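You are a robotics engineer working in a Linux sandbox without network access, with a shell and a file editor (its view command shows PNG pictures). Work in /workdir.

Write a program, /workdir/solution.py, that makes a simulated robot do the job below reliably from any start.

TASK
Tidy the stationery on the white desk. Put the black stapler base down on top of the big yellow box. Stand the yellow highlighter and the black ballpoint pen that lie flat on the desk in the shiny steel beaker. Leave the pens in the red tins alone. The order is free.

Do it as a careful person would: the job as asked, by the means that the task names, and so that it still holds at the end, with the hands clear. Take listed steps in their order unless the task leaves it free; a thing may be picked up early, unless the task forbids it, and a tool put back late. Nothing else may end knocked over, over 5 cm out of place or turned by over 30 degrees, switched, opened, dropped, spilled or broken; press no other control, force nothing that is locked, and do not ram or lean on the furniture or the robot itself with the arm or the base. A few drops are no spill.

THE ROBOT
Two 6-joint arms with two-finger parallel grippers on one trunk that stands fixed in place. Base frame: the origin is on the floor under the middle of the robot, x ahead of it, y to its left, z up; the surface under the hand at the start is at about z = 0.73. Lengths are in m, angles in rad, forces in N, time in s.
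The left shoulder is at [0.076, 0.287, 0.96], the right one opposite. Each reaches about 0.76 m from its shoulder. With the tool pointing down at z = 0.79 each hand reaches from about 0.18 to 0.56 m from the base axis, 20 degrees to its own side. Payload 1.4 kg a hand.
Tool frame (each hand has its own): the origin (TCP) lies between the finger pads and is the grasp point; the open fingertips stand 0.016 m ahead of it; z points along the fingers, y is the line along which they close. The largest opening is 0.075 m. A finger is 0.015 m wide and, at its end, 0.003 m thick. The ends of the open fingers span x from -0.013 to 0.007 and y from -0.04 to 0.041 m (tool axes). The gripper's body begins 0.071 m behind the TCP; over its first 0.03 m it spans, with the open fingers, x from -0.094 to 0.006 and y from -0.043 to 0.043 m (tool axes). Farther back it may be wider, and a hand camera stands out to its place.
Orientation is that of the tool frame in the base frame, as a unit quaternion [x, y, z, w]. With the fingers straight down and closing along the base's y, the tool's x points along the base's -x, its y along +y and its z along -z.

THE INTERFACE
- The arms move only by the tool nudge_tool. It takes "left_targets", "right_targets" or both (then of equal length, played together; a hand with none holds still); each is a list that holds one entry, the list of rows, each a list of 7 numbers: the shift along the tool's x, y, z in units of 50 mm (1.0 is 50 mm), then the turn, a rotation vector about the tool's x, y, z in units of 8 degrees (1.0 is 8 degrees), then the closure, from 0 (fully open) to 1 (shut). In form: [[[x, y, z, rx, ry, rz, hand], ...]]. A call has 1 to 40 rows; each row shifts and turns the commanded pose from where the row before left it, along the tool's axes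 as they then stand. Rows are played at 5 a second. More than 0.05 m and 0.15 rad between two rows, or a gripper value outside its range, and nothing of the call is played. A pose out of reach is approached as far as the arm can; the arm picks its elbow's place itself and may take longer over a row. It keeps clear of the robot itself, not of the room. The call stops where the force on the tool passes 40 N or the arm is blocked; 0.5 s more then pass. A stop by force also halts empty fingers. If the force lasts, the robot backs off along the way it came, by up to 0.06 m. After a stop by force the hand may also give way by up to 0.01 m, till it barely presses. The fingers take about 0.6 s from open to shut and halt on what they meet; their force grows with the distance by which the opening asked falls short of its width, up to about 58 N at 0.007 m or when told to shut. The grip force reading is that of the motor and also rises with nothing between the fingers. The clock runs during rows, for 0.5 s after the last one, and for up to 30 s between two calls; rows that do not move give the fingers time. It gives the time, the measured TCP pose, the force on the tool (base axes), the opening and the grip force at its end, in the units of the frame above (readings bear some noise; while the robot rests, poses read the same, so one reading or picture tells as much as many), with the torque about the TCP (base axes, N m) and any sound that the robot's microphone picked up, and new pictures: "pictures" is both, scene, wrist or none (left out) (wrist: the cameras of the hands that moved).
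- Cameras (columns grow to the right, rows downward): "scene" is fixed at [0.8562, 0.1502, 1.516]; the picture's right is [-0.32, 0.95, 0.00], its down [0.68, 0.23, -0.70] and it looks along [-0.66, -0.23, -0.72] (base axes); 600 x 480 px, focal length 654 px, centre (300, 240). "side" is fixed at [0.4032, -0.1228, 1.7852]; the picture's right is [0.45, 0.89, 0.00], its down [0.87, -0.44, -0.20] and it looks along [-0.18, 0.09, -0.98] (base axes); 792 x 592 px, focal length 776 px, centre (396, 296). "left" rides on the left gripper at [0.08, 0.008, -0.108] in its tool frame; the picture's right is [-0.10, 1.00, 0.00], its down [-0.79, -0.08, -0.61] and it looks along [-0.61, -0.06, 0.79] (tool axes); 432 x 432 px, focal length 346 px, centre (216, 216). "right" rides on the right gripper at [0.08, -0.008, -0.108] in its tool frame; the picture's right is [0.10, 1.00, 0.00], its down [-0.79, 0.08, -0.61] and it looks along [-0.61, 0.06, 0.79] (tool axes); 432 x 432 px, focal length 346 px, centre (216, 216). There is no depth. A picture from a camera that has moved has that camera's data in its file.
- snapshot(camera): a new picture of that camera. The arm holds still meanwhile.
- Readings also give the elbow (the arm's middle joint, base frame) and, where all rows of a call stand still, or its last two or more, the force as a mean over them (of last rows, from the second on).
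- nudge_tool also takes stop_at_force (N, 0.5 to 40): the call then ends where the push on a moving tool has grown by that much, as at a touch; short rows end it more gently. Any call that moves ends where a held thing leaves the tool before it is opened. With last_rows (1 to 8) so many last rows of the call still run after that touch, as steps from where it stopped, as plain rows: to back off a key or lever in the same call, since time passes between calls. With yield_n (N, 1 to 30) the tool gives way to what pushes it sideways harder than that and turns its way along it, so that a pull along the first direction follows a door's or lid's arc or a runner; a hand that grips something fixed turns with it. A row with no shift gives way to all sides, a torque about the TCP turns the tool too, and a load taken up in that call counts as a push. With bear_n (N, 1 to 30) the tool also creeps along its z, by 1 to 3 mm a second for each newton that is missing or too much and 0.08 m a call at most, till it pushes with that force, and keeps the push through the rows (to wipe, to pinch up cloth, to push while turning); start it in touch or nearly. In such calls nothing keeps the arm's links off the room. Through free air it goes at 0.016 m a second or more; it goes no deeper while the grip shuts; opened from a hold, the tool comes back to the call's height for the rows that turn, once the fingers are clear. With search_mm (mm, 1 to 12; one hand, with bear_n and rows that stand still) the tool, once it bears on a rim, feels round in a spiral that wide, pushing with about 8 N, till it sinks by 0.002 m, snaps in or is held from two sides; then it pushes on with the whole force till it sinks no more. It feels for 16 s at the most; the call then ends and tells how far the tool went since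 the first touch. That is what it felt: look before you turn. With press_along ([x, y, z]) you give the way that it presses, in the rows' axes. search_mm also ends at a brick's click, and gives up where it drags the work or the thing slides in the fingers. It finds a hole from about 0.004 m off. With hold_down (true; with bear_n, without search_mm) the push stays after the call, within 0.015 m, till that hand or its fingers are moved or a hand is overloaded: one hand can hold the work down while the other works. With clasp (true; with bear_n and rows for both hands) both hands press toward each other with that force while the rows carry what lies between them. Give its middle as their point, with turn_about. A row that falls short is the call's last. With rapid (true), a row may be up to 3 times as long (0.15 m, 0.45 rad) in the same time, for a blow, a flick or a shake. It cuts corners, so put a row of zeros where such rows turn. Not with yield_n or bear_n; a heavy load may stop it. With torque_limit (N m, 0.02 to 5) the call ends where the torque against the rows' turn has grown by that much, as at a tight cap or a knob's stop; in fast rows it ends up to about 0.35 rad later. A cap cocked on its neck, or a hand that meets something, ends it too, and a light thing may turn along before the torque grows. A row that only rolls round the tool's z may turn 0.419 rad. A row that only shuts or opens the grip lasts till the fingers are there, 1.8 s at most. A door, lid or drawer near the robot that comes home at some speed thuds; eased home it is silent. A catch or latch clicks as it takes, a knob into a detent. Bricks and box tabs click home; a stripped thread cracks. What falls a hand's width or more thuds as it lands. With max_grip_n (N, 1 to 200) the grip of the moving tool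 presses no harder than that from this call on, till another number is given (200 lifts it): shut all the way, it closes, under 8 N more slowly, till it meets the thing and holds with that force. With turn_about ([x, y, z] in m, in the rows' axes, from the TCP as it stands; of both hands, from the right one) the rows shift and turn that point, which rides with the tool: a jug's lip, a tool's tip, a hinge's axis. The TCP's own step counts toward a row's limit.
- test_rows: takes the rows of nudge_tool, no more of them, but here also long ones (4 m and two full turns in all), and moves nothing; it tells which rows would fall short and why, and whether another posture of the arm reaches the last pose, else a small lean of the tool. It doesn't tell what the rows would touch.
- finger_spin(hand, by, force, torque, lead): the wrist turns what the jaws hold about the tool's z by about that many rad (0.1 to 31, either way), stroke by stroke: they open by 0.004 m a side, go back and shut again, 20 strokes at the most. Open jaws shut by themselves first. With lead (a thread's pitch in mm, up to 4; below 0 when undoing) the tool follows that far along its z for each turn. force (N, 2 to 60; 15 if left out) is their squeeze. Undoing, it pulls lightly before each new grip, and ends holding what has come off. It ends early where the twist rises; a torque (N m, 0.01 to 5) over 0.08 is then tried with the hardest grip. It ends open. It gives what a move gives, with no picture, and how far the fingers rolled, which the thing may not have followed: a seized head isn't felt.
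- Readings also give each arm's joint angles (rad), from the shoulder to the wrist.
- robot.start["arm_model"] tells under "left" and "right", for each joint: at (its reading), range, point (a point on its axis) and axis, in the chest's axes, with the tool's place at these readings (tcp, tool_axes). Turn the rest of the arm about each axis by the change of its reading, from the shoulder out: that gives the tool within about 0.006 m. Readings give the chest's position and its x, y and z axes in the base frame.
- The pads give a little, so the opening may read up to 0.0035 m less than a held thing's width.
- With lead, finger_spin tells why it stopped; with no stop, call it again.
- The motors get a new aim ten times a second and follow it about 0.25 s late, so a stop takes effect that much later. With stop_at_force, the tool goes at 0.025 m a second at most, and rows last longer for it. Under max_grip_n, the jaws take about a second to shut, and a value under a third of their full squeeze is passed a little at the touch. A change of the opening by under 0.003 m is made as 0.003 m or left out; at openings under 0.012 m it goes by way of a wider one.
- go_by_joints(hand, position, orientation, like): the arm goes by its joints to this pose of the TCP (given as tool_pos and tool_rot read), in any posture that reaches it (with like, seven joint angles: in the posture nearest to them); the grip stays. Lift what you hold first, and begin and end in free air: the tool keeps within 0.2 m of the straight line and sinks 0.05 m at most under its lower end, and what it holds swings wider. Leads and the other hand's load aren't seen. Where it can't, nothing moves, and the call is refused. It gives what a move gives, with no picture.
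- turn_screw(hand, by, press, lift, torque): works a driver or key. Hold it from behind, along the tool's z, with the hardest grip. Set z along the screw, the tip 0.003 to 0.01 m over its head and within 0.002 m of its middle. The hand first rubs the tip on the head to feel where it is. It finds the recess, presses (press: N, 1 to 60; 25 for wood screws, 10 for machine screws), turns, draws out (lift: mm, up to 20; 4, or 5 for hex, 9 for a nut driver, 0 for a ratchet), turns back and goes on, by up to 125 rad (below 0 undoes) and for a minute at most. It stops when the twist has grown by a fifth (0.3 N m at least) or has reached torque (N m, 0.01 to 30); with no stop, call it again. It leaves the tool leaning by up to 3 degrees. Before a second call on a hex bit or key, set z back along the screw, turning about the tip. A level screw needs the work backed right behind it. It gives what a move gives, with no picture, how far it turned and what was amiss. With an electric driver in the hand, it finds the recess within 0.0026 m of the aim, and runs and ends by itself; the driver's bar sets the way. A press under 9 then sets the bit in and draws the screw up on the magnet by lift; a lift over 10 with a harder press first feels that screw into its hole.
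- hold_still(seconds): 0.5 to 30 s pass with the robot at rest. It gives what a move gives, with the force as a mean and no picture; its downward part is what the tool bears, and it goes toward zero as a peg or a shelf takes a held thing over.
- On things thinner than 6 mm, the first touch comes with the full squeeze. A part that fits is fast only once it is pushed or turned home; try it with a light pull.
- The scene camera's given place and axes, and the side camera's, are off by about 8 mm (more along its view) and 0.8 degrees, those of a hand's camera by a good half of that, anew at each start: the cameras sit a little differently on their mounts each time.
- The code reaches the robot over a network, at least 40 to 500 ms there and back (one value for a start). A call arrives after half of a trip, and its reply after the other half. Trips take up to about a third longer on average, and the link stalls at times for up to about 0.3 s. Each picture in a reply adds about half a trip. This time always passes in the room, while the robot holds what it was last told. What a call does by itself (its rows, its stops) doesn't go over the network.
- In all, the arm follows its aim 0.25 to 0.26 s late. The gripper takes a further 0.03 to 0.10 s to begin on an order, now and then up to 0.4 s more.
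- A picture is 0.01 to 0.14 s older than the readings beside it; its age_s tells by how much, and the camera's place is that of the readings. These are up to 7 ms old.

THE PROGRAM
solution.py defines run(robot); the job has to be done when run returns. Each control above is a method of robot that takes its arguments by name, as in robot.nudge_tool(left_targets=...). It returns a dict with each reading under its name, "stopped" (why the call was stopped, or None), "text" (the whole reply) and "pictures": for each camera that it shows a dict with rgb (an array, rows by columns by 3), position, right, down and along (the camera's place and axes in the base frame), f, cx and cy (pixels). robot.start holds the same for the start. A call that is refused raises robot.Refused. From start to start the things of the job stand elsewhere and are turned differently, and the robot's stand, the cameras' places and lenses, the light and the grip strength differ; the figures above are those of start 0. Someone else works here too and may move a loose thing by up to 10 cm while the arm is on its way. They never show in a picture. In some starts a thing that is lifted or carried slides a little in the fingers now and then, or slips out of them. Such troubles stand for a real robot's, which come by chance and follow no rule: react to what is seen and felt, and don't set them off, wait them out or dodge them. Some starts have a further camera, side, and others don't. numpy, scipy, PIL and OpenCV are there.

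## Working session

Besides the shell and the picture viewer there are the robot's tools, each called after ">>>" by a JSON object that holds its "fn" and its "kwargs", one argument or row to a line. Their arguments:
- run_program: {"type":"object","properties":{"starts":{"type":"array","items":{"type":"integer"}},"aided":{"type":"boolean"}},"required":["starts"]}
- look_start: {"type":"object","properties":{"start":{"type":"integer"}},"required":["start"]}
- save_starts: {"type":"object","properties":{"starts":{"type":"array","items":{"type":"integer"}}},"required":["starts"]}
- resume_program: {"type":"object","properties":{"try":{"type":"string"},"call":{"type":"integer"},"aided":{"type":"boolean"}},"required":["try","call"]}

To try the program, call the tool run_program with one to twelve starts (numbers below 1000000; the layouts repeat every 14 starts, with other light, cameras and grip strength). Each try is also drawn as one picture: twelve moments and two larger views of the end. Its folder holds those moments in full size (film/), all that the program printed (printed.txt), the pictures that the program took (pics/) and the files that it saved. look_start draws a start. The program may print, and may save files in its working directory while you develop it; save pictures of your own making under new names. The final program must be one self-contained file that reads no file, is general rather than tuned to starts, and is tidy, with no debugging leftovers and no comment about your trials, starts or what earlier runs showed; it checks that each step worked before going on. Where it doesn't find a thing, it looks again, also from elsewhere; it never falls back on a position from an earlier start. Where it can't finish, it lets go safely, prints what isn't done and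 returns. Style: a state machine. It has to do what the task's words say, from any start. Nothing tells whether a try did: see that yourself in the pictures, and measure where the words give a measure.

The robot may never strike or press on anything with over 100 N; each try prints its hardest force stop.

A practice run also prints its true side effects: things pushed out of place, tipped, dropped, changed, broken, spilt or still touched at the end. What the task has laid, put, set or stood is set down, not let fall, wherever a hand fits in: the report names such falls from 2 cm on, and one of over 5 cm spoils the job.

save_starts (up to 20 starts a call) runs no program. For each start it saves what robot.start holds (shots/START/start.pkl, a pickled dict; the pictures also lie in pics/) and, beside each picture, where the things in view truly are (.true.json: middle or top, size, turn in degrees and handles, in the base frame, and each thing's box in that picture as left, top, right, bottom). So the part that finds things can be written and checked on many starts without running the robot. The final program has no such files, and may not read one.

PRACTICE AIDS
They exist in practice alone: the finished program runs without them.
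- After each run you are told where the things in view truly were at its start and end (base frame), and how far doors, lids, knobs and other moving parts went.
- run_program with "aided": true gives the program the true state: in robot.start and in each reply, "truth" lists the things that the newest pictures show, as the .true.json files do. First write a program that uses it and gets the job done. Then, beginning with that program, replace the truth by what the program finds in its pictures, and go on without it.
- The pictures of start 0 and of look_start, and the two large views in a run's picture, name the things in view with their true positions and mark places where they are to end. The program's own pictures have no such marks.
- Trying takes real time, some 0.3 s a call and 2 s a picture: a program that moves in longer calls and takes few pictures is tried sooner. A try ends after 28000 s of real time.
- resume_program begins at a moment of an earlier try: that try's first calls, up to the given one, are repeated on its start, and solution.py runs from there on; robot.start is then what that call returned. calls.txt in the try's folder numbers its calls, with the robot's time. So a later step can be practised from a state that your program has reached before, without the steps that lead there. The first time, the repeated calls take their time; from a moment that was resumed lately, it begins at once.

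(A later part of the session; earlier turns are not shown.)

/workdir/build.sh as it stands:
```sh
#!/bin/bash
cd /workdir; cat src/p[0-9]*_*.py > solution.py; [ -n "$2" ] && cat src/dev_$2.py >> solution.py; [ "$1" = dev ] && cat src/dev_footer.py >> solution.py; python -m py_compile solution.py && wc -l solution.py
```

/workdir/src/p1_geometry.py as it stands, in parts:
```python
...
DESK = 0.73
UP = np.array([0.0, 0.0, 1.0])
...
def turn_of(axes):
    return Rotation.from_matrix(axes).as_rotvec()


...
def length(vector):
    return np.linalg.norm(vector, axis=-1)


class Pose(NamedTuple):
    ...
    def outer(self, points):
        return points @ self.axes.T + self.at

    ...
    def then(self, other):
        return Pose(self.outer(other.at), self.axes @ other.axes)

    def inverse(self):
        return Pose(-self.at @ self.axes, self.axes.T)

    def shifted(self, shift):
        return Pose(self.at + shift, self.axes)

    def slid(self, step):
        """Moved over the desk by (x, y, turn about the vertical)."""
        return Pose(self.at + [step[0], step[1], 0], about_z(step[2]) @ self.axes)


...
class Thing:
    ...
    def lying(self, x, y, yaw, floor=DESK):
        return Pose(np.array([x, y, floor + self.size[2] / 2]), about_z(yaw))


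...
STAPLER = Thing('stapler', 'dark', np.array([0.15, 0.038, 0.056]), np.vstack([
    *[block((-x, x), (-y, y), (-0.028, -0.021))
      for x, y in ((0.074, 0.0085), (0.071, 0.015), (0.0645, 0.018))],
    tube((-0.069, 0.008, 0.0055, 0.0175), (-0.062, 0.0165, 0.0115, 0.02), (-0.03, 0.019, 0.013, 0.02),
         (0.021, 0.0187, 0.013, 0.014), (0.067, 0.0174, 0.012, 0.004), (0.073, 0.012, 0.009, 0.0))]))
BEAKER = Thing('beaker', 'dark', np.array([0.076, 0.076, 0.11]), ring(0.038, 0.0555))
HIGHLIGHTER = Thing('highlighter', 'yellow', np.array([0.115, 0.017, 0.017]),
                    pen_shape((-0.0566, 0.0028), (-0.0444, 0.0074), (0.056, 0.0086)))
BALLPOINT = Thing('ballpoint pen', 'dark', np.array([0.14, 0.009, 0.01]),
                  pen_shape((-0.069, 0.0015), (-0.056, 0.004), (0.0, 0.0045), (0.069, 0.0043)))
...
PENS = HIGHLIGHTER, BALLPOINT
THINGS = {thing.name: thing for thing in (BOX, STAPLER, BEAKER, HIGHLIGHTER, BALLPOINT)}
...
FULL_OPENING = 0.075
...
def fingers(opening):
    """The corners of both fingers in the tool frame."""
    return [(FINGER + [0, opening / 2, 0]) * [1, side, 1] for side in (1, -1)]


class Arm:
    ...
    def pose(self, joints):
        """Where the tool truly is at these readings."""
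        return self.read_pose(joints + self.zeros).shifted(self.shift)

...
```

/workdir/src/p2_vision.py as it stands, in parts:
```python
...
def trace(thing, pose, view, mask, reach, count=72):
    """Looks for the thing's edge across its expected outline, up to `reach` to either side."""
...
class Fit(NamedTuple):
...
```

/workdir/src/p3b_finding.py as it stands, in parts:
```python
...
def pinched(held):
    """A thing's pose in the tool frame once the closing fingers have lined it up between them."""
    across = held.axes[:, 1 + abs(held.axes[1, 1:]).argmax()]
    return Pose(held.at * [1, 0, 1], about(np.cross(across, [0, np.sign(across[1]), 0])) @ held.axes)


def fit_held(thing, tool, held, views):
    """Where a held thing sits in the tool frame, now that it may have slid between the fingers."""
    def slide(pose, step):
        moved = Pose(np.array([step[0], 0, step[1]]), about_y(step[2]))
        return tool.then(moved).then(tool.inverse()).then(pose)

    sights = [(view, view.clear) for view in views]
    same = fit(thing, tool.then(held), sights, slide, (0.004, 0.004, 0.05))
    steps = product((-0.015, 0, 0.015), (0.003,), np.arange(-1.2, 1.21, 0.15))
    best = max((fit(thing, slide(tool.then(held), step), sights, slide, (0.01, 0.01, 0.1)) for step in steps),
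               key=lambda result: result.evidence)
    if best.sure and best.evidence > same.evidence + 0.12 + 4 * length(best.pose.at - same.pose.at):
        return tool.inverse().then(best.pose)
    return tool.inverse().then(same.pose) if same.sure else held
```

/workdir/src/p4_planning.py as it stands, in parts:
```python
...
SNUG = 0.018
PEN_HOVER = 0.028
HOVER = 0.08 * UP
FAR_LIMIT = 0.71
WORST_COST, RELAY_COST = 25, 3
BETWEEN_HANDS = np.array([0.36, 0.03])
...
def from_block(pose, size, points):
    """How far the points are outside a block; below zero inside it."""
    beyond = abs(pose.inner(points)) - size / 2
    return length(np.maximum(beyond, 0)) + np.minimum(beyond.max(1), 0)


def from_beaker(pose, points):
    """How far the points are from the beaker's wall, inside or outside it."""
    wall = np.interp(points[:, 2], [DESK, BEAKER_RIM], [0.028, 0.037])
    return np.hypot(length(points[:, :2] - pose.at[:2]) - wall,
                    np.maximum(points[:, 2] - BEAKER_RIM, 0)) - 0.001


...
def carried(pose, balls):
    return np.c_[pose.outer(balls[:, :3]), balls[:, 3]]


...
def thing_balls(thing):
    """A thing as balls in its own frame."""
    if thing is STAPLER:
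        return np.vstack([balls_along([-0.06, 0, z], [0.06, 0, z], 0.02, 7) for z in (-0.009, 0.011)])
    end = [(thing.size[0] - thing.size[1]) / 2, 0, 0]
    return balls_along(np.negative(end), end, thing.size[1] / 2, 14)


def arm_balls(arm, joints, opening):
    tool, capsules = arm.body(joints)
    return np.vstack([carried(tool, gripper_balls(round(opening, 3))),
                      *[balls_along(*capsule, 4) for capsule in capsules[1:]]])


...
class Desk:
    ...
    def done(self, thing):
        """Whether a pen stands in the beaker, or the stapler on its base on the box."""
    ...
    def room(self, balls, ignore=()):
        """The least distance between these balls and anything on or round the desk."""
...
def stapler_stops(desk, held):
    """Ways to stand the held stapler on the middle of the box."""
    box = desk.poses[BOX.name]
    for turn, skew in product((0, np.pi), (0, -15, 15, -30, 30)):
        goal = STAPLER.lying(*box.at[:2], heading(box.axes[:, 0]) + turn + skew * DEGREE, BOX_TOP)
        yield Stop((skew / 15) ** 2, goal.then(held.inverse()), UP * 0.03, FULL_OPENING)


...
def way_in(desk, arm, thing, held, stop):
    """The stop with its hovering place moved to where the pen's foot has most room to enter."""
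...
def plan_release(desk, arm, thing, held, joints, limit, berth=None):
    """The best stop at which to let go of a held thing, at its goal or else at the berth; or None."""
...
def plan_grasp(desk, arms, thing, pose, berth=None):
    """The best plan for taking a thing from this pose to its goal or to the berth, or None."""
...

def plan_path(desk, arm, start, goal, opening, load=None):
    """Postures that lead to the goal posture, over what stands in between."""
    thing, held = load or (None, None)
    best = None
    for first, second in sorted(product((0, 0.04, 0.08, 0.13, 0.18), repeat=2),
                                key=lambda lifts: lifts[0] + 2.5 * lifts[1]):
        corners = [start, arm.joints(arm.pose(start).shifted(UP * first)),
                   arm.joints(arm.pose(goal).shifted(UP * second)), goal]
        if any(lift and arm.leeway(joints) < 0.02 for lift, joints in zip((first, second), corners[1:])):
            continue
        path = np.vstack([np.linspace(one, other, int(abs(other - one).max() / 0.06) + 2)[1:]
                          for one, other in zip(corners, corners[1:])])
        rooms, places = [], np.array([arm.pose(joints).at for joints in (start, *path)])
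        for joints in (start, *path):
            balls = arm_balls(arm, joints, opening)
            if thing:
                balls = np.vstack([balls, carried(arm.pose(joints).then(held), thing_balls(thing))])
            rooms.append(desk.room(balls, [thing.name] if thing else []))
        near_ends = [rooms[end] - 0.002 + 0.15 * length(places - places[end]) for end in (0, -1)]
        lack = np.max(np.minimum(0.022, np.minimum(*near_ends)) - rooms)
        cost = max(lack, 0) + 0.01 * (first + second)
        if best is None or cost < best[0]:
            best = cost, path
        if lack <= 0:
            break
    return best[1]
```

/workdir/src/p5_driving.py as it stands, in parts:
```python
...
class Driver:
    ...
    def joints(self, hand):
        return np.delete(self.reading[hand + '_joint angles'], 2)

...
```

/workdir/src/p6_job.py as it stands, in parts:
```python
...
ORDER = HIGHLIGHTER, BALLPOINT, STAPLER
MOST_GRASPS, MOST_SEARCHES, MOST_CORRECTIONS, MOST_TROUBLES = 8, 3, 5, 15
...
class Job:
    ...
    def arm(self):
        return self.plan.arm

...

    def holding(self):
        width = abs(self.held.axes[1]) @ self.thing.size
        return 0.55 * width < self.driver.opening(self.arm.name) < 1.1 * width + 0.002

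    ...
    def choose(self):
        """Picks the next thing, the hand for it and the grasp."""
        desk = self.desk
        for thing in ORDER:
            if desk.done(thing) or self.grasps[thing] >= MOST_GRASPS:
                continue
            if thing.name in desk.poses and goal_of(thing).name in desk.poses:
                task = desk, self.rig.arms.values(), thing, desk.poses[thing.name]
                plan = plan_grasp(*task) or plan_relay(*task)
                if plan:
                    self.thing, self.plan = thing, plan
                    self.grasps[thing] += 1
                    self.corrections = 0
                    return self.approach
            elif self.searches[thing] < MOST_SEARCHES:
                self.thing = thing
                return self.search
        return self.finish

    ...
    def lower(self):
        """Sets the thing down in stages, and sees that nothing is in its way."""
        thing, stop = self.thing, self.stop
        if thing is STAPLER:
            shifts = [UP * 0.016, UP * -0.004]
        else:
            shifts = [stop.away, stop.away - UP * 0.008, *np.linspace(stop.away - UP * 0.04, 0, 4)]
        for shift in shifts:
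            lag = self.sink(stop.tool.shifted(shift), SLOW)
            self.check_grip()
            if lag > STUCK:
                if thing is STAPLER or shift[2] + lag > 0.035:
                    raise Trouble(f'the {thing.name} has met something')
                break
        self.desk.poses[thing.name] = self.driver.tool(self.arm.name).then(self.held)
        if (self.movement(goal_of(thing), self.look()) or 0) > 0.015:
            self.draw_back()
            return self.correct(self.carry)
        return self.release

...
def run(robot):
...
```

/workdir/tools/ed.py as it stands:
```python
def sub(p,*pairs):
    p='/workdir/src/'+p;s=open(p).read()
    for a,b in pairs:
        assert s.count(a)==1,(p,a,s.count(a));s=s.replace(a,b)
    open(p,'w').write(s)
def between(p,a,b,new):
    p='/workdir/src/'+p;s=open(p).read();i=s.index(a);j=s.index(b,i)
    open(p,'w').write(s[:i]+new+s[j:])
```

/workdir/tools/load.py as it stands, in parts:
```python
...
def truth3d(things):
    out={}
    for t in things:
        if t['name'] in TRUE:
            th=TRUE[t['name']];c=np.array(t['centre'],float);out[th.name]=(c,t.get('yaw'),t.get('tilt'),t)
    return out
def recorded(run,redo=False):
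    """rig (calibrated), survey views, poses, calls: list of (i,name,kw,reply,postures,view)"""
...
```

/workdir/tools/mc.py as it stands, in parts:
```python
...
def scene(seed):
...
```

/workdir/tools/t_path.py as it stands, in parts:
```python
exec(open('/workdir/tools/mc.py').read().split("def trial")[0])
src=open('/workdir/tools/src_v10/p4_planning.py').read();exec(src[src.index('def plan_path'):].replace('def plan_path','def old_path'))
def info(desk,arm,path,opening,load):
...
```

View /workdir/view/pm.png

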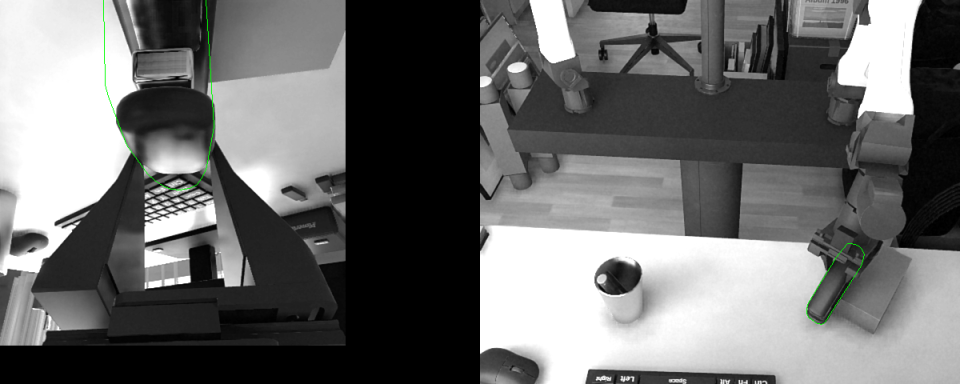

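```bash
cd /workdir && cp -r src tools/src_v19 && cat > tools/t_held.py <<'EOF'
exec(open('/workdir/tools/load.py').read())
from multiprocessing import Pool
def one(run):
    st,rig,P,C,view,k=recorded(run)
    if 'truth' not in st: return []
    known=truth3d(st['truth']); grip=None; out=[]
    for c in C:
        known.update(truth3d(c.r.get('truth',[])))
        if c.name=='hold_still':
            grip=None
            for h in rig.arms:
                if 0.003<c.r[h+'_width']<0.045 and c.r[h+'_grasp_force']>15:
                    tool=rig.arms[h].pose(c.post[h][0])
                    nm=min((t.name for t in (STAPLER,*PENS) if t.name in known),key=lambda m:length(known[m][0]-tool.at))
                    src=THINGS[nm].lying(*known[nm][0][:2],np.radians(known[nm][1]))
                    if src.axes[:,0]@P[nm].axes[:,0]<0: src=src.slid([0,0,np.pi])
                    grip=h,THINGS[nm],pinched(tool.inverse().then(src))
        if grip and c.cam==grip[0]:
            h,thing,held=grip; grip=None
            cs=[d for d in C[c.i:c.i+3] if d.cam]; cs=cs[:2] if run.startswith('016') else cs
            for d in cs: known.update(truth3d(d.r.get('truth',[])))
            tool=rig.arms[h].pose(c.post[h][0]); true=known[thing.name][0]
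            for vs in ([view(d) for d in cs],[view(d) for d in cs[:2]])[:len(cs)-1]:
                def err(x):
                    p=tool.then(x); q=p.outer(np.array([0,0,-0.012*(thing is STAPLER)])); return (q-true)*1000
                new=fit_held(thing,tool,held,vs)
                sights=[(v,v.clear) for v in vs]
                L=[trace(thing,tool.then(new or held),v,m,0.003) for v,m in sights]; F=Fit(None,sum(l.in_sight for l in L),sum(l.found for l in L))
                out.append((run,thing.name[:4],len(vs),length(err(held)),length(err(new)) if new else -1,length(turn_of(held.axes.T@new.axes)) if new else -1,F.in_sight,F.quality))
    return out
runs=[f.split('/')[-2] for p in sys.argv[1:] for f in sorted(glob.glob(f'/workdir/runs/{p}*/rec.pkl'))]
with Pool(8) as p: R=[x for o in p.map(one,runs) for x in o]
for nm in('stap','high','ball'):
    A=np.array([r[3:] for r in R if r[1]==nm]); print(nm,len(A),'err before',np.percentile(A[:,0],[50,90,100]).round(1),'after',np.percentile(A[:,1],[50,90,100]).round(1),'sight',np.percentile(A[:,3],[0,10,50]).round(2),'quality',np.percentile(A[:,4],[0,10,50]).round(2))
for r in R:
    if r[4]>8 or r[4]<0 or r[7]<0.6 or r[5]>0.15: print(r[:3],np.round(r[3:],2))
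EOF
nproc; time python tools/t_held.py 009_ 010_ 016_ 020_
```

```text
2
stap 45 err before [3.6 6.9 7.1] after [3.6 7.  8.8] sight [0.56 0.7  0.86] quality [0.32 0.46 0.76]
high 45 err before [4.5 6.4 9.5] after [ 4.2  7.4 14.9] sight [0.36 0.41 0.76] quality [0.31 0.47 0.79]
ball 49 err before [3.7 6.5 7.9] after [3.3 6.3 8. ] sight [0.11 0.16 0.75] quality [0.13 0.29 0.86]
('009_start11', 'ball', 3) [5.44 5.44 0.   0.22 0.56]
('009_start11', 'ball', 2) [5.44 5.44 0.   0.22 0.56]
('009_start11', 'stap', 3) [7.11 7.11 0.   0.76 0.36]
('009_start11', 'stap', 2) [7.11 7.11 0.   0.76 0.36]
('009_start13', 'high', 3) [1.09 1.09 0.   0.93 0.59]
('009_start13', 'high', 2) [1.09 1.09 0.   0.93 0.59]
('009_start13', 'ball', 3) [3.34 3.34 0.   0.15 0.14]
('009_start13', 'ball', 2) [3.34 3.34 0.   0.15 0.14]
('009_start13', 'stap', 2) [2.28 2.28 0.   0.74 0.57]
('009_start2', 'high', 3) [6.67 6.67 0.   0.79 0.31]
('009_start2', 'high', 2) [6.67 6.67 0.   0.79 0.31]
('009_start2', 'stap', 3) [3.57 3.57 0.   0.96 0.56]
('009_start2', 'stap', 2) [3.57 3.57 0.   0.81 0.54]
('010_start14', 'high', 3) [6.   6.   0.   0.6  0.36]
('010_start14', 'high', 2) [6.   6.   0.   0.6  0.36]
('010_start14', 'stap', 2) [5.25 8.79 0.07 0.69 0.82]
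('010_start17', 'high', 3) [ 9.49 14.93  0.11  0.72  0.81]
('010_start17', 'high', 2) [ 9.49 14.93  0.11  0.72  0.81]
('010_start19', 'stap', 3) [4.74 4.74 0.   0.97 0.57]
('010_start19', 'stap', 2) [4.74 4.74 0.   0.97 0.57]
('010_start21', 'ball', 3) [2.52 2.52 0.   0.28 0.38]
('010_start21', 'ball', 2) [2.52 2.52 0.   0.28 0.38]
('010_start21', 'stap', 3) [6.98 6.98 0.   0.72 0.32]
('010_start21', 'stap', 2) [6.98 6.98 0.   0.72 0.32]
('010_start22', 'high', 3) [5.78 9.51 0.   0.9  0.76]
('010_start22', 'high', 2) [5.78 9.51 0.   0.9  0.76]
('010_start27', 'high', 3) [2.26 2.26 0.   0.88 0.47]
('010_start27', 'high', 2) [2.26 2.26 0.   0.88 0.47]
('010_start27', 'ball', 3) [2.44 2.44 0.   0.68 0.13]
('010_start27', 'ball', 2) [2.44 2.44 0.   0.68 0.13]
('016_start28', 'ball', 2) [1.03 1.03 0.   0.11 0.17]
('016_start29', 'ball', 2) [3.76 3.76 0.   0.17 0.45]
('016_start30', 'stap', 2) [4.2  4.2  0.   0.86 0.41]
('016_start32', 'high', 2) [3.36 3.36 0.   1.   0.5 ]
('016_start34', 'ball', 2) [3.74 3.74 0.   0.6  0.32]
real	1m19.988s
user	2m29.226s
sys	0m4.564s
```

```bash
cd /workdir && cat > tools/slips.py <<'EOF'
import pickle,glob,sys,numpy as np
from scipy.spatial.transform import Rotation as R
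np.set_printoptions(precision=3,suppress=True,linewidth=150)
cnt={}
for f in sorted(glob.glob('runs/*/rec.pkl')):
    st,log=pickle.load(open(f,'rb'))
    if 'truth' not in st: continue
    known={x['name']:x for x in st['truth']}; grip=None
    for k,(n,kw,r) in enumerate(log):
        known.update({x['name']:x for x in r.get('truth',[])})
        if n=='hold_still':
            grip=None
            for h in('left','right'):
                if 0.003<r[h+'_width']<0.045 and r[h+'_grasp_force']>15:
                    p=np.array(r[h+'_tool_pos']); A=R.from_quat(r[h+'_tool_rot']).as_matrix()
                    nm=min((m for m in('stapler','highlighter','ballpoint pen') if m in known),key=lambda m:np.linalg.norm(known[m]['centre']-p))
                    grip=(h,nm,k,p[2],A[:,2],r[h+'_width'],r[h+'_grasp_force'],r['time_s']); cnt[nm]=cnt.get(nm,0)+1
                    if nm=='stapler' and f[5:8] in('008','009','010','016','020'):
                        ws=[(round(x[2][h+'_width']*1000,1)) for x in log[k:k+4] if x[0]!='snapshot']
                        print(f.split('/')[1],h,'z %.3f tiltx %.2f rolly %.2f'%(p[2],A[2,0],A[2,1]),'F',r[h+'_grasp_force'],ws)
        elif n=='nudge_tool' and r['stopped'] and 'left the tool' in r['stopped']:
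            print('   OUT',f.split('/')[1],grip and grip[1],r['stopped'][:20],'after %.1f s'%(r['time_s']-grip[-1]) if grip else '')
print(cnt)
EOF
python tools/slips.py
```

```text
008_start10 left z 0.760 tiltx -0.04 rolly -0.00 F 60.4 [33.7, 33.7, 33.7]
008_start11 left z 0.767 tiltx -0.04 rolly 0.02 F 49.6 [34.5, 34.5, 34.5]
008_start12 left z 0.761 tiltx 0.01 rolly -0.00 F 53.8 [33.5, 33.5, 33.5]
008_start13 left z 0.762 tiltx -0.17 rolly -0.02 F 58.0 [34.1, 34.1, 34.1]
008_start7 left z 0.760 tiltx -0.12 rolly 0.03 F 58.6 [33.6, 33.6, 33.6]
008_start8 left z 0.763 tiltx -0.01 rolly -0.01 F 54.0 [34.0, 34.0, 33.7]
009_start0 left z 0.765 tiltx 0.03 rolly -0.03 F 57.8 [33.9, 33.9, 33.9]
009_start1 left z 0.764 tiltx 0.06 rolly -0.02 F 56.9 [34.0, 33.7, 0.0, 53.3]
   OUT 009_start1 stapler stopped in row 6 (le after 3.7 s
009_start1 left z 0.762 tiltx 0.06 rolly -0.02 F 57.2 [33.7, 33.7, 33.7]
009_start10 left z 0.760 tiltx -0.14 rolly -0.02 F 59.9 [33.8, 33.8, 33.7]
009_start11 left z 0.764 tiltx -0.04 rolly -0.11 F 50.1 [34.1, 34.1, 34.1]
009_start13 left z 0.762 tiltx -0.16 rolly -0.02 F 57.7 [34.1, 34.1, 34.1]
009_start2 left z 0.765 tiltx -0.33 rolly 0.01 F 56.5 [34.3, 34.3, 34.3]
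010_start14 left z 0.763 tiltx 0.20 rolly -0.01 F 58.6 [33.3, 33.3, 33.0]
010_start16 left z 0.759 tiltx -0.33 rolly 0.01 F 56.8 [33.8, 33.8, 33.8]
010_start17 left z 0.763 tiltx 0.01 rolly -0.04 F 51.2 [34.0, 34.0, 34.0]
010_start18 left z 0.765 tiltx 0.07 rolly 0.01 F 58.6 [34.0, 34.0, 34.0]
010_start19 left z 0.765 tiltx 0.02 rolly -0.03 F 57.7 [33.7, 33.7, 33.7]
010_start20 left z 0.763 tiltx -0.04 rolly -0.01 F 53.2 [33.5, 33.5, 33.5]
010_start21 left z 0.762 tiltx 0.06 rolly 0.03 F 59.0 [33.7, 33.7, 33.0]
010_start22 left z 0.765 tiltx -0.01 rolly -0.00 F 54.6 [34.2, 34.2, 34.2]
010_start23 left z 0.767 tiltx -0.05 rolly 0.07 F 59.9 [34.1, 34.1, 34.1]
010_start25 left z 0.764 tiltx -0.03 rolly 0.01 F 49.7 [34.2, 34.2, 34.2]
010_start26 left z 0.762 tiltx 0.02 rolly -0.00 F 53.9 [33.7, 33.7, 33.7]
010_start27 left z 0.763 tiltx -0.18 rolly -0.03 F 58.4 [34.1, 34.1, 0.0, 0.0]
   OUT 010_start27 stapler stopped in row 10 (l after 4.4 s
010_start27 left z 0.763 tiltx -0.01 rolly -0.03 F 58.3 [34.1, 34.1, 34.1]
   OUT 011_start1 stapler stopped in row 5 (le after 3.5 s
   OUT 011_start2 stapler stopped in row 6 (le after 4.0 s
   OUT 011_start7 stapler stopped in row 4 (le after 3.7 s
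   OUT 011_start7 stapler stopped in row 6 (le after 3.7 s
   OUT 011_start7 stapler stopped in row 7 (le after 3.8 s
016_start28 left z 0.763 tiltx 0.03 rolly -0.02 F 57.8 [33.8, 33.8, 33.8]
016_start29 left z 0.763 tiltx 0.07 rolly -0.03 F 57.0 [33.8, 33.8, 33.8]
016_start30 left z 0.758 tiltx -0.32 rolly 0.00 F 56.0 [33.9, 33.9, 33.9]
016_start31 left z 0.765 tiltx 0.02 rolly -0.03 F 50.7 [34.2, 34.2, 34.2]
016_start32 left z 0.762 tiltx 0.06 rolly 0.01 F 59.3 [33.5, 33.5, 33.5]
016_start33 left z 0.766 tiltx 0.03 rolly -0.03 F 58.2 [33.8, 33.8, 33.8]
016_start34 left z 0.761 tiltx -0.03 rolly -0.01 F 53.2 [33.5, 33.5, 32.9]
020_start100 left z 0.763 tiltx -0.33 rolly 0.01 F 56.5 [34.3, 34.3, 0.0, 0.0]
   OUT 020_start100 stapler stopped in row 14 (l after 5.6 s
020_start100 left z 0.764 tiltx 0.00 rolly 0.02 F 57.0 [34.0, 34.0, 34.0]
{'highlighter': 32, 'ballpoint pen': 37, 'stapler': 88}
```

```bash
cd /workdir && cat > /tmp/e2.py <<'EOF'
exec(open('tools/ed.py').read())
sub('p3b_finding.py', ("""    steps = product((-0.015, 0, 0.015), (0.003,), np.arange(-1.2, 1.21, 0.15))
""", """    depths = (0.003, 0.022) if thing is STAPLER else (0.003,)
    steps = product((-0.015, 0, 0.015), depths, np.arange(-1.2, 1.21, 0.15))
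"""))
sub('p4_planning.py',
("PEN_HOVER = 0.028\n", "PEN_HOVER, STAPLER_HOVER = 0.036, 0.065\nSLIDE = {STAPLER: 0.043, HIGHLIGHTER: 0.012, BALLPOINT: 0.012}\n"),
("""def arm_balls(arm, joints, opening):""", """def load_balls(thing, pose):
    \"\"\"A carried thing as balls, both where it is and where it would be if it slid down in the fingers.\"\"\"
    balls = carried(pose, thing_balls(thing))
    lowered = np.maximum(balls[:, 2] - SLIDE[thing], DESK + balls[:, 3])
    return np.vstack([balls, np.c_[balls[:, :2], lowered, balls[:, 3]]])


def arm_balls(arm, joints, opening):"""),
("goal.then(held.inverse()), UP * 0.03, FULL_OPENING)", "goal.then(held.inverse()), UP * STAPLER_HOVER, FULL_OPENING)"),
("np.vstack([balls, carried(arm.pose(joints).then(held), thing_balls(thing))])", "np.vstack([balls, load_balls(thing, arm.pose(joints).then(held))])"),
)
sub('p6_job.py',
("""            shifts = [stop.away, stop.away - UP * 0.008, *np.linspace(stop.away - UP * 0.04, 0, 4)]
""", """            at_rim = stop.away - UP * PEN_HOVER
            shifts = [stop.away, at_rim + UP * 0.02, *np.linspace(at_rim - UP * 0.012, 0, 4)]
"""))
EOF
python /tmp/e2.py; cat tools/mc3.py; cat tools/t_path.py
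```

```text
exec(open('/workdir/tools/mc.py').read().split("if __name__")[0])
rng,rig,desk=scene(9);a=rig.arms['left'];print(a.low,a.high)
for seed in (9,10,14,16,26,28,31,36):
    rng,rig,desk=scene(seed);box=desk.poses[BOX.name]
    for side in (1,-1):
        pose=on_side(desk.poses['stapler'],side);row=[]
        for lean in (0,12,20):
            best=[]
            for arm in rig.arms.values():
                for g in stapler_grasps(pose):
                    held=pinched(g.tool.inverse().then(pose));src=reach_cost(arm,g.tool,g.hover)<99
                    for b in ledges(box):
                        b=b.then(Pose(UP*0.019*np.sin(lean*DEGREE),about_x(side*lean*DEGREE)))
                        s=berth_stop(STAPLER,held,b);c=reach_cost(arm,s.tool,s.hover)
                        if c<99:
                            B=arm_balls(arm,arm.joints(s.tool),s.opening);r=desk.room(B,['stapler']);best.append((c+2*shortfall(r,0.012)+g.cost,src,r))
            m=lambda l:f'{min(l)[0]:.1f}' if l else '-'
            row.append(f'lean {lean}: n {len(best)} any {m(best)} src {m([b for b in best if b[1]])}')
        print(seed,side,' | '.join(row))
exec(open('/workdir/tools/mc.py').read().split("def trial")[0])
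src=open('/workdir/tools/src_v10/p4_planning.py').read();exec(src[src.index('def plan_path'):].replace('def plan_path','def old_path'))
def info(desk,arm,path,opening,load):
    th,held=load or (None,None);R=[];H=[]
    for j in path:
        b=arm_balls(arm,j,opening)
        if th: b=np.vstack([b,carried(arm.pose(j).then(held),thing_balls(th))])
        R.append(desk.room(b,[th.name] if th else []));H.append(arm.pose(j).at[2])
    return min(R[2:-2] or R),max(H)
def trial(seed):
    sc=scene(seed);out=[]
    if not sc: return out
    rng,rig,desk=sc;P=desk.poses
    for th in ORDER:
        g=plan_grasp(desk,rig.arms.values(),th,P[th.name])
        if not g: continue
        _,arm,s,_=g;held=pinched(s.tool.inverse().then(P[th.name]));r=plan_release(desk,arm,th,held,arm.joints(s.tool),99)
        park=arm.joints(station(arm,*PARKED));up=arm.joints(s.tool.shifted(UP*0.04))
        for kind,a,b,o,load in(('appr',park,arm.joints(s.hover),0.075,None),('carry',up,arm.joints(r.hover),th.size[1],(th,held))):
            out.append((th.name[:4]+kind,*info(desk,arm,old_path(desk,arm,a,b,o,load),o,load),*info(desk,arm,plan_path(desk,arm,a,b,o,load),o,load)))
        P[th.name]=r.tool.then(held)
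    return out
from multiprocessing import Pool
R=sum(Pool(2).map(trial,range(40),1),[])
for k in sorted({r[0] for r in R}):
    A=np.array([r[1:] for r in R if r[0]==k]);print(k,len(A),'room old/new',np.percentile(A[:,0],[0,10]).round(3),np.percentile(A[:,2],[0,10]).round(3),'height',np.percentile(A[:,1],[50,90]).round(3),np.percentile(A[:,3],[50,90]).round(3),'changed',(abs(A[:,1]-A[:,3])>0.005).sum())
```

```bash
cd /workdir && sed -n 1,30p tools/mc.py; cat > tools/t_carry.py <<'EOF'
import sys
src=open('/workdir/tools/mc.py').read().split("def trial")[0]
if sys.argv[1]!='src': src=src.replace("exec(open('/workdir/tools/load.py').read())","exec(open('/workdir/tools/load.py').read().replace('/workdir/src/','/workdir/%s/'))"%sys.argv[1])
exec(src)
def trial(seed):
    sc=scene(seed);out=[]
    if not sc: return out
    rng,rig,desk=sc;P=desk.poses
    for th in ORDER:
        g=plan_grasp(desk,rig.arms.values(),th,P[th.name])
        if not g: out.append((th.name[:4],seed,99,*[np.nan]*4)); continue
        c,arm,s,_=g;held=pinched(s.tool.inverse().then(P[th.name]));r=plan_release(desk,arm,th,held,arm.joints(s.tool),99)
        if th in PENS: r=way_in(desk,arm,th,held,r)
        up=arm.joints(s.tool.shifted(UP*0.025))
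        path=plan_path(desk,arm,up,arm.joints(r.hover),th.size[1],(th,held))
        poses=[arm.pose(j).then(held) for j in path]
        dip=0.06 if th is STAPLER else 0.025
        def hit(p,d):
            b=carried(p.shifted(-UP*d),thing_balls(th)); b[:,2]=np.maximum(b[:,2],DESK+b[:,3])
            return min(np.min((from_beaker(q,b[:,:3]) if n==BEAKER.name else from_block(q,THINGS[n].size,b[:,:3]))-b[:,3]) for n,q in P.items() if n!=th.name)
        foot=[p.outer(th.points)[:,2].min()-DESK for p in poses]
        out.append((th.name[:4],seed,c,min(hit(p,0) for p in poses),min(hit(p,dip) for p in poses),np.mean(foot),max(foot)))
        P[th.name]=r.tool.then(held)
    return out
from multiprocessing import Pool
R=sum(Pool(2).map(trial,range(int(sys.argv[2])),1),[])
for k in sorted({r[0] for r in R}):
    A=np.array([r[2:] for r in R if r[0]==k]);q=lambda i,p:np.nanpercentile(A[:,i],p).round(3)
    print(k,len(A),'noplan',[r[1] for r in R if r[0]==k and r[2]==99],'cost',q(0,[50,75,90]),'room',q(1,[0,10]),'dipped room',q(2,[0,10,50]),'mean h',q(3,[50,90]),'max h',q(4,[50,90]))
EOF
time python tools/t_carry.py tools/src_v19 56; time python tools/t_carry.py src 56
```

```text
import os;os.environ['OMP_NUM_THREADS']=os.environ['OPENBLAS_NUM_THREADS']='1'
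exec(open('/workdir/tools/load.py').read())
DESKS=pickle.load(open('/workdir/tools/desks.pkl','rb'))
RANGE={BOX:(.29,.47,.19,.33),STAPLER:(.26,.53,-.07,.14),BEAKER:(.36,.53,-.18,.02),HIGHLIGHTER:(.29,.48,-.33,-.14),BALLPOINT:(.43,.63,.08,.36)}
FALL=os.environ.get('FALL')
def foot(th,p):
    return p.outer(ring(0.038,0,16) if th is BEAKER else block(np.linspace(-.5,.5,9)*th.size[0],np.linspace(-.5,.5,5)*th.size[1],[0]))
def free(desk,th,p,P,gap):
    Q=foot(th,p)
    if desk.gap[cell_of(Q)].min()<gap: return False
    if not desk.bare[cell_of(Q)].all(): return False
    return all(length(Q[:,None,:2]-foot(THINGS[n],q)[None,:,:2]).min()>gap+.005 for n,q in P.items() if n!=th.name)
def scene(seed):
    rng=np.random.default_rng(seed);run,st,F,P0,gap,clutter,bare=DESKS[seed%len(DESKS)]
    rig=Rig(dict(st,pictures={}))
    for h in F: rig.calibrate(h,F[h])
    desk=Desk.__new__(Desk);desk.failures=[];desk.gap,desk.clutter,desk.bare=gap,clutter,bare;P=desk.poses={}
    for th,r in RANGE.items():
        for _ in range(500):
            p=th.lying(rng.uniform(*r[:2]),rng.uniform(*r[2:]),rng.uniform(0,7))
            if free(desk,th,p,P,0.02): P[th.name]=p;break
        else: return None
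    return rng,rig,desk
def trial(seed):
    sc=scene(seed)
    if not sc: return []
    rng,rig,desk=sc;P=desk.poses;out=[]
    for th in ORDER[2:] if FALL else ORDER:
        moved=rng.random()<0.4
        if moved:
ball 56 noplan [] cost [6.236 7.033 9.627] room [-0.007  0.005] dipped room [-0.006 -0.002  0.006] mean h [0.114 0.14 ] max h [0.179 0.219]
high 56 noplan [] cost [2.006 3.543 4.053] room [-0.008  0.022] dipped room [-0.009  0.003  0.007] mean h [0.12  0.146] max h [0.179 0.205]
stap 56 noplan [] cost [0.275 0.936 2.661] room [0.013 0.023] dipped room [-0.036 -0.035 -0.032] mean h [0.072 0.086] max h [0.08  0.105]
ball 56 noplan [45] cost [6.264 7.033 9.752] room [-0.003  0.007] dipped room [-0.005  0.001  0.015] mean h [0.123 0.147] max h [0.187 0.227]
high 56 noplan [] cost [2.006 3.543 4.053] room [-0.009  0.031] dipped room [-0.009  0.01   0.016] mean h [0.133 0.154] max h [0.205 0.226]
stap 56 noplan [] cost [0.275 0.936 2.708] room [0.019 0.027] dipped room [-0.017  0.004  0.004] mean h [0.112 0.13 ] max h [0.155 0.195]
real	3m32.132s
user	6m54.721s
sys	0m0.220s

real	3m36.232s
user	7m4.803s
sys	0m0.163s
```

```bash
cd /workdir && cat > /tmp/e3.py <<'EOF'
exec(open('tools/ed.py').read())
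between('p4_planning.py','def load_balls','def arm_balls','')
sub('p4_planning.py',
("PEN_HOVER, STAPLER_HOVER = 0.036, 0.065\nSLIDE = {STAPLER: 0.043, HIGHLIGHTER: 0.012, BALLPOINT: 0.012}\n",
 "PEN_HOVER, STAPLER_HOVER = 0.03, 0.068\nSLIDE = {STAPLER: 0.04, HIGHLIGHTER: 0.006, BALLPOINT: 0.006}\n"),
("""def plan_path(desk, arm, start, goal, opening, load=None):
    \"\"\"Postures that lead to the goal posture, over what stands in between.\"\"\"
    thing, held = load or (None, None)
    best = None
    for first, second in sorted(product((0, 0.04, 0.08, 0.13, 0.18), repeat=2),
""", """def rooms_at(desk, arm, joints, opening, load):
    \"\"\"The room round an arm with its load, and that round the load if it slid down in the fingers.\"\"\"
    balls = arm_balls(arm, joints, opening)
    if not load:
        return [desk.room(balls)]
    thing, held = load
    cargo = carried(arm.pose(joints).then(held), thing_balls(thing))
    slid = np.c_[cargo[:, :2], np.maximum(cargo[:, 2] - SLIDE[thing], DESK + cargo[:, 3]), cargo[:, 3]]
    return [desk.room(body, [thing.name]) for body in (np.vstack([balls, cargo]), slid)]


def plan_path(desk, arm, start, goal, opening, load=None):
    \"\"\"Postures that lead to the goal posture, over what stands in between.\"\"\"
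    best = None
    for first, second in sorted(product((0, 0.04, 0.07, 0.1, 0.135, 0.18), repeat=2),
"""))
between('p4_planning.py',"        rooms, places = [], np.array(","        lack = np.max(","""        places = np.array([arm.pose(joints).at for joints in (start, *path)])
        rooms = np.array([rooms_at(desk, arm, joints, opening, load) for joints in (start, *path)])
        near_ends = [rooms[end] - 0.002 + 0.15 * length(places - places[end])[:, None] for end in (0, -1)]
""")
EOF
python /tmp/e3.py; time python tools/t_carry.py src 56; python tools/t_held.py 009_ 010_ 016_ 020_ | grep stap
```

```text
ball 56 noplan [] cost [6.236 7.033 9.635] room [-0.007  0.005] dipped room [-0.006 -0.001  0.012] mean h [0.116 0.144] max h [0.181 0.211]
high 56 noplan [] cost [2.006 3.543 4.053] room [-0.009  0.027] dipped room [-0.009  0.007  0.01 ] mean h [0.126 0.148] max h [0.205 0.211]
stap 56 noplan [] cost [0.275 0.936 2.708] room [0.012 0.027] dipped room [-0.017  0.003  0.007] mean h [0.108 0.123] max h [0.158 0.158]
stap 45 err before [3.6 6.9 7.1] after [3.6 7.  8.8] sight [0.56 0.7  0.86] quality [0.32 0.46 0.76]
('009_start11', 'stap', 3) [7.11 7.11 0.   0.76 0.36]
('009_start11', 'stap', 2) [7.11 7.11 0.   0.76 0.36]
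('009_start13', 'stap', 2) [2.28 2.28 0.   0.74 0.57]
('009_start2', 'stap', 3) [3.57 3.57 0.   0.96 0.56]
('009_start2', 'stap', 2) [3.57 3.57 0.   0.81 0.54]
('010_start14', 'stap', 2) [5.25 8.79 0.07 0.69 0.82]
('010_start19', 'stap', 3) [4.74 4.74 0.   0.97 0.57]
('010_start19', 'stap', 2) [4.74 4.74 0.   0.97 0.57]
('010_start21', 'stap', 3) [6.98 6.98 0.   0.72 0.32]
('010_start21', 'stap', 2) [6.98 6.98 0.   0.72 0.32]
('016_start30', 'stap', 2) [4.2  4.2  0.   0.86 0.41]
real	3m27.399s
user	6m47.430s
sys	0m0.154s
```

```bash
cd /workdir && cat > /tmp/d.py <<'EOF'
exec(open('/workdir/tools/mc.py').read().split("def trial")[0])
for seed in range(8):
    rng,rig,desk=scene(seed);P=desk.poses;th=STAPLER
    c,arm,s,_=plan_grasp(desk,rig.arms.values(),th,P[th.name]);held=pinched(s.tool.inverse().then(P[th.name]));r=plan_release(desk,arm,th,held,arm.joints(s.tool),99)
    up=arm.joints(s.tool.shifted(UP*0.025))
    path=plan_path(desk,arm,up,arm.joints(r.hover),th.size[1],(th,held))
    print(seed,arm.name,' '.join('%d/%d'%((arm.pose(j).then(held).outer(th.points)[:,2].min()-DESK)*1000,rooms_at(desk,arm,j,0.038,(th,held))[1]*1000) for j in path))
EOF
python /tmp/d.py
```

```text
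0 left 36/15 49/25 63/39 72/48 82/58 92/55 103/47 113/38 124/37 135/45 146/55 157/66 144/53 131/40 117/26
1 left 42/16 59/33 77/51 94/63 97/64 99/66 101/62 104/52 106/44 108/37 110/31 113/28 115/26 117/26 119/28 121/30 123/32 126/35 128/37 130/39 132/41 134/43 136/45 138/47 140/49 142/51 144/53 146/55 148/57 150/59 152/61 154/63 156/65 158/67 144/53 131/40 118/27
2 left 42/16 59/33 77/51 95/69 101/73 107/56 113/44 119/36 125/36 131/40 137/46 142/51 147/56 153/62 157/66 144/53 131/40 117/26
3 left 42/16 59/25 77/24 94/24 98/36 101/52 104/56 106/49 109/51 111/43 113/34 114/29 116/26 117/26 117/27 118/27 118/27 118/26 118/26
4 left 42/16 59/23 77/25 94/36 103/31 112/27 121/31 130/39 139/48 148/57 158/67 144/53 131/40 118/27
5 left 42/16 59/33 77/37 95/37 97/53 98/72 100/56 102/44 104/46 105/47 107/49 109/51 110/52 111/53 113/40 114/29 115/24 116/25 117/26 118/27 118/27
6 left 38/15 52/26 66/40 80/52 95/54 98/48 101/43 104/44 107/35 109/27 112/23 114/23 115/25 117/26 118/28 119/29 120/29 120/29 120/29 120/29 119/29 119/28 118/27 118/27
7 left 38/15 55/31 72/32 89/30 106/29 123/28 140/30 157/37 162/24 168/19 173/23 179/29 184/33 188/44 193/62 197/82 201/104 205/115 208/118 212/121 215/124 217/126 203/112 189/98 174/83 160/69 146/55 131/40 117/26
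```

```bash
cd /workdir && cat > /tmp/e4.py <<'EOF'
exec(open('tools/ed.py').read())
sub('p4_planning.py',
("""    for first, second in sorted(product((0, 0.04, 0.07, 0.1, 0.135, 0.18), repeat=2),
                                key=lambda lifts: lifts[0] + 2.5 * lifts[1]):
""","""    for first, second in sorted(product(LIFTS, LIFTS), key=lambda lifts: lifts[0] + 3 * lifts[1]):
"""),
("HOVER = 0.08 * UP\n","HOVER = 0.08 * UP\nLIFTS = 0, 0.02, 0.045, 0.07, 0.1, 0.135, 0.18\n"))
EOF
python /tmp/e4.py; time python /tmp/d.py | awk '{m=0; for(i=3;i<=NF;i++){split($i,a,"/"); if(a[1]>m)m=a[1]}; print $1,m,NF}'; sed -n 1,30p src/p4_planning.py
```

```text
0 137 16
1 125 40
2 137 19
3 118 21
4 138 15
5 118 23
6 120 26
7 217 31


# ---------------------------------------------------------------------------- planning

PEN_INSET = 0.017
PEN_OPENING = 0.034
PEN_RELEASE = 0.012
SNUG = 0.018
PEN_HOVER, STAPLER_HOVER = 0.03, 0.068
SLIDE = {STAPLER: 0.04, HIGHLIGHTER: 0.006, BALLPOINT: 0.006}
HOVER = 0.08 * UP
LIFTS = 0, 0.02, 0.045, 0.07, 0.1, 0.135, 0.18
FAR_LIMIT = 0.71
WORST_COST, RELAY_COST = 25, 3
BETWEEN_HANDS = np.array([0.36, 0.03])
WELL_SEEN = np.array([-0.045, 0, 0.14])
TRUNK = Pose(np.array([0, 0, 0.88]), np.eye(3)), np.array([0.33, 0.9, 0.09])


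def goal_of(thing):
    return BOX if thing is STAPLER else BEAKER


def from_block(pose, size, points):
    """How far the points are outside a block; below zero inside it."""
    beyond = abs(pose.inner(points)) - size / 2
    return length(np.maximum(beyond, 0)) + np.minimum(beyond.max(1), 0)


def from_beaker(pose, points):
real	0m13.098s
user	0m13.017s
sys	0m0.077s
```

```bash
cd /workdir && cat > /tmp/e5.py <<'EOF'
exec(open('tools/ed.py').read())
sub('p6_job.py',
("""            if desk.done(thing) or self.grasps[thing] >= MOST_GRASPS:
                continue
""","""            if self.put_away(thing) or self.grasps[thing] >= MOST_GRASPS:
                continue
"""),
("""    def holding(self):
""","""    def put_away(self, thing):
        \"\"\"Whether a thing is at its goal; a stapler that has merely fallen there is set down anew.\"\"\"
        return self.desk.done(thing) and (thing in PENS or thing in self.released)

    def holding(self):
"""))
EOF
python /tmp/e5.py; ./build.sh dev
```

```text
1672 solution.py
```

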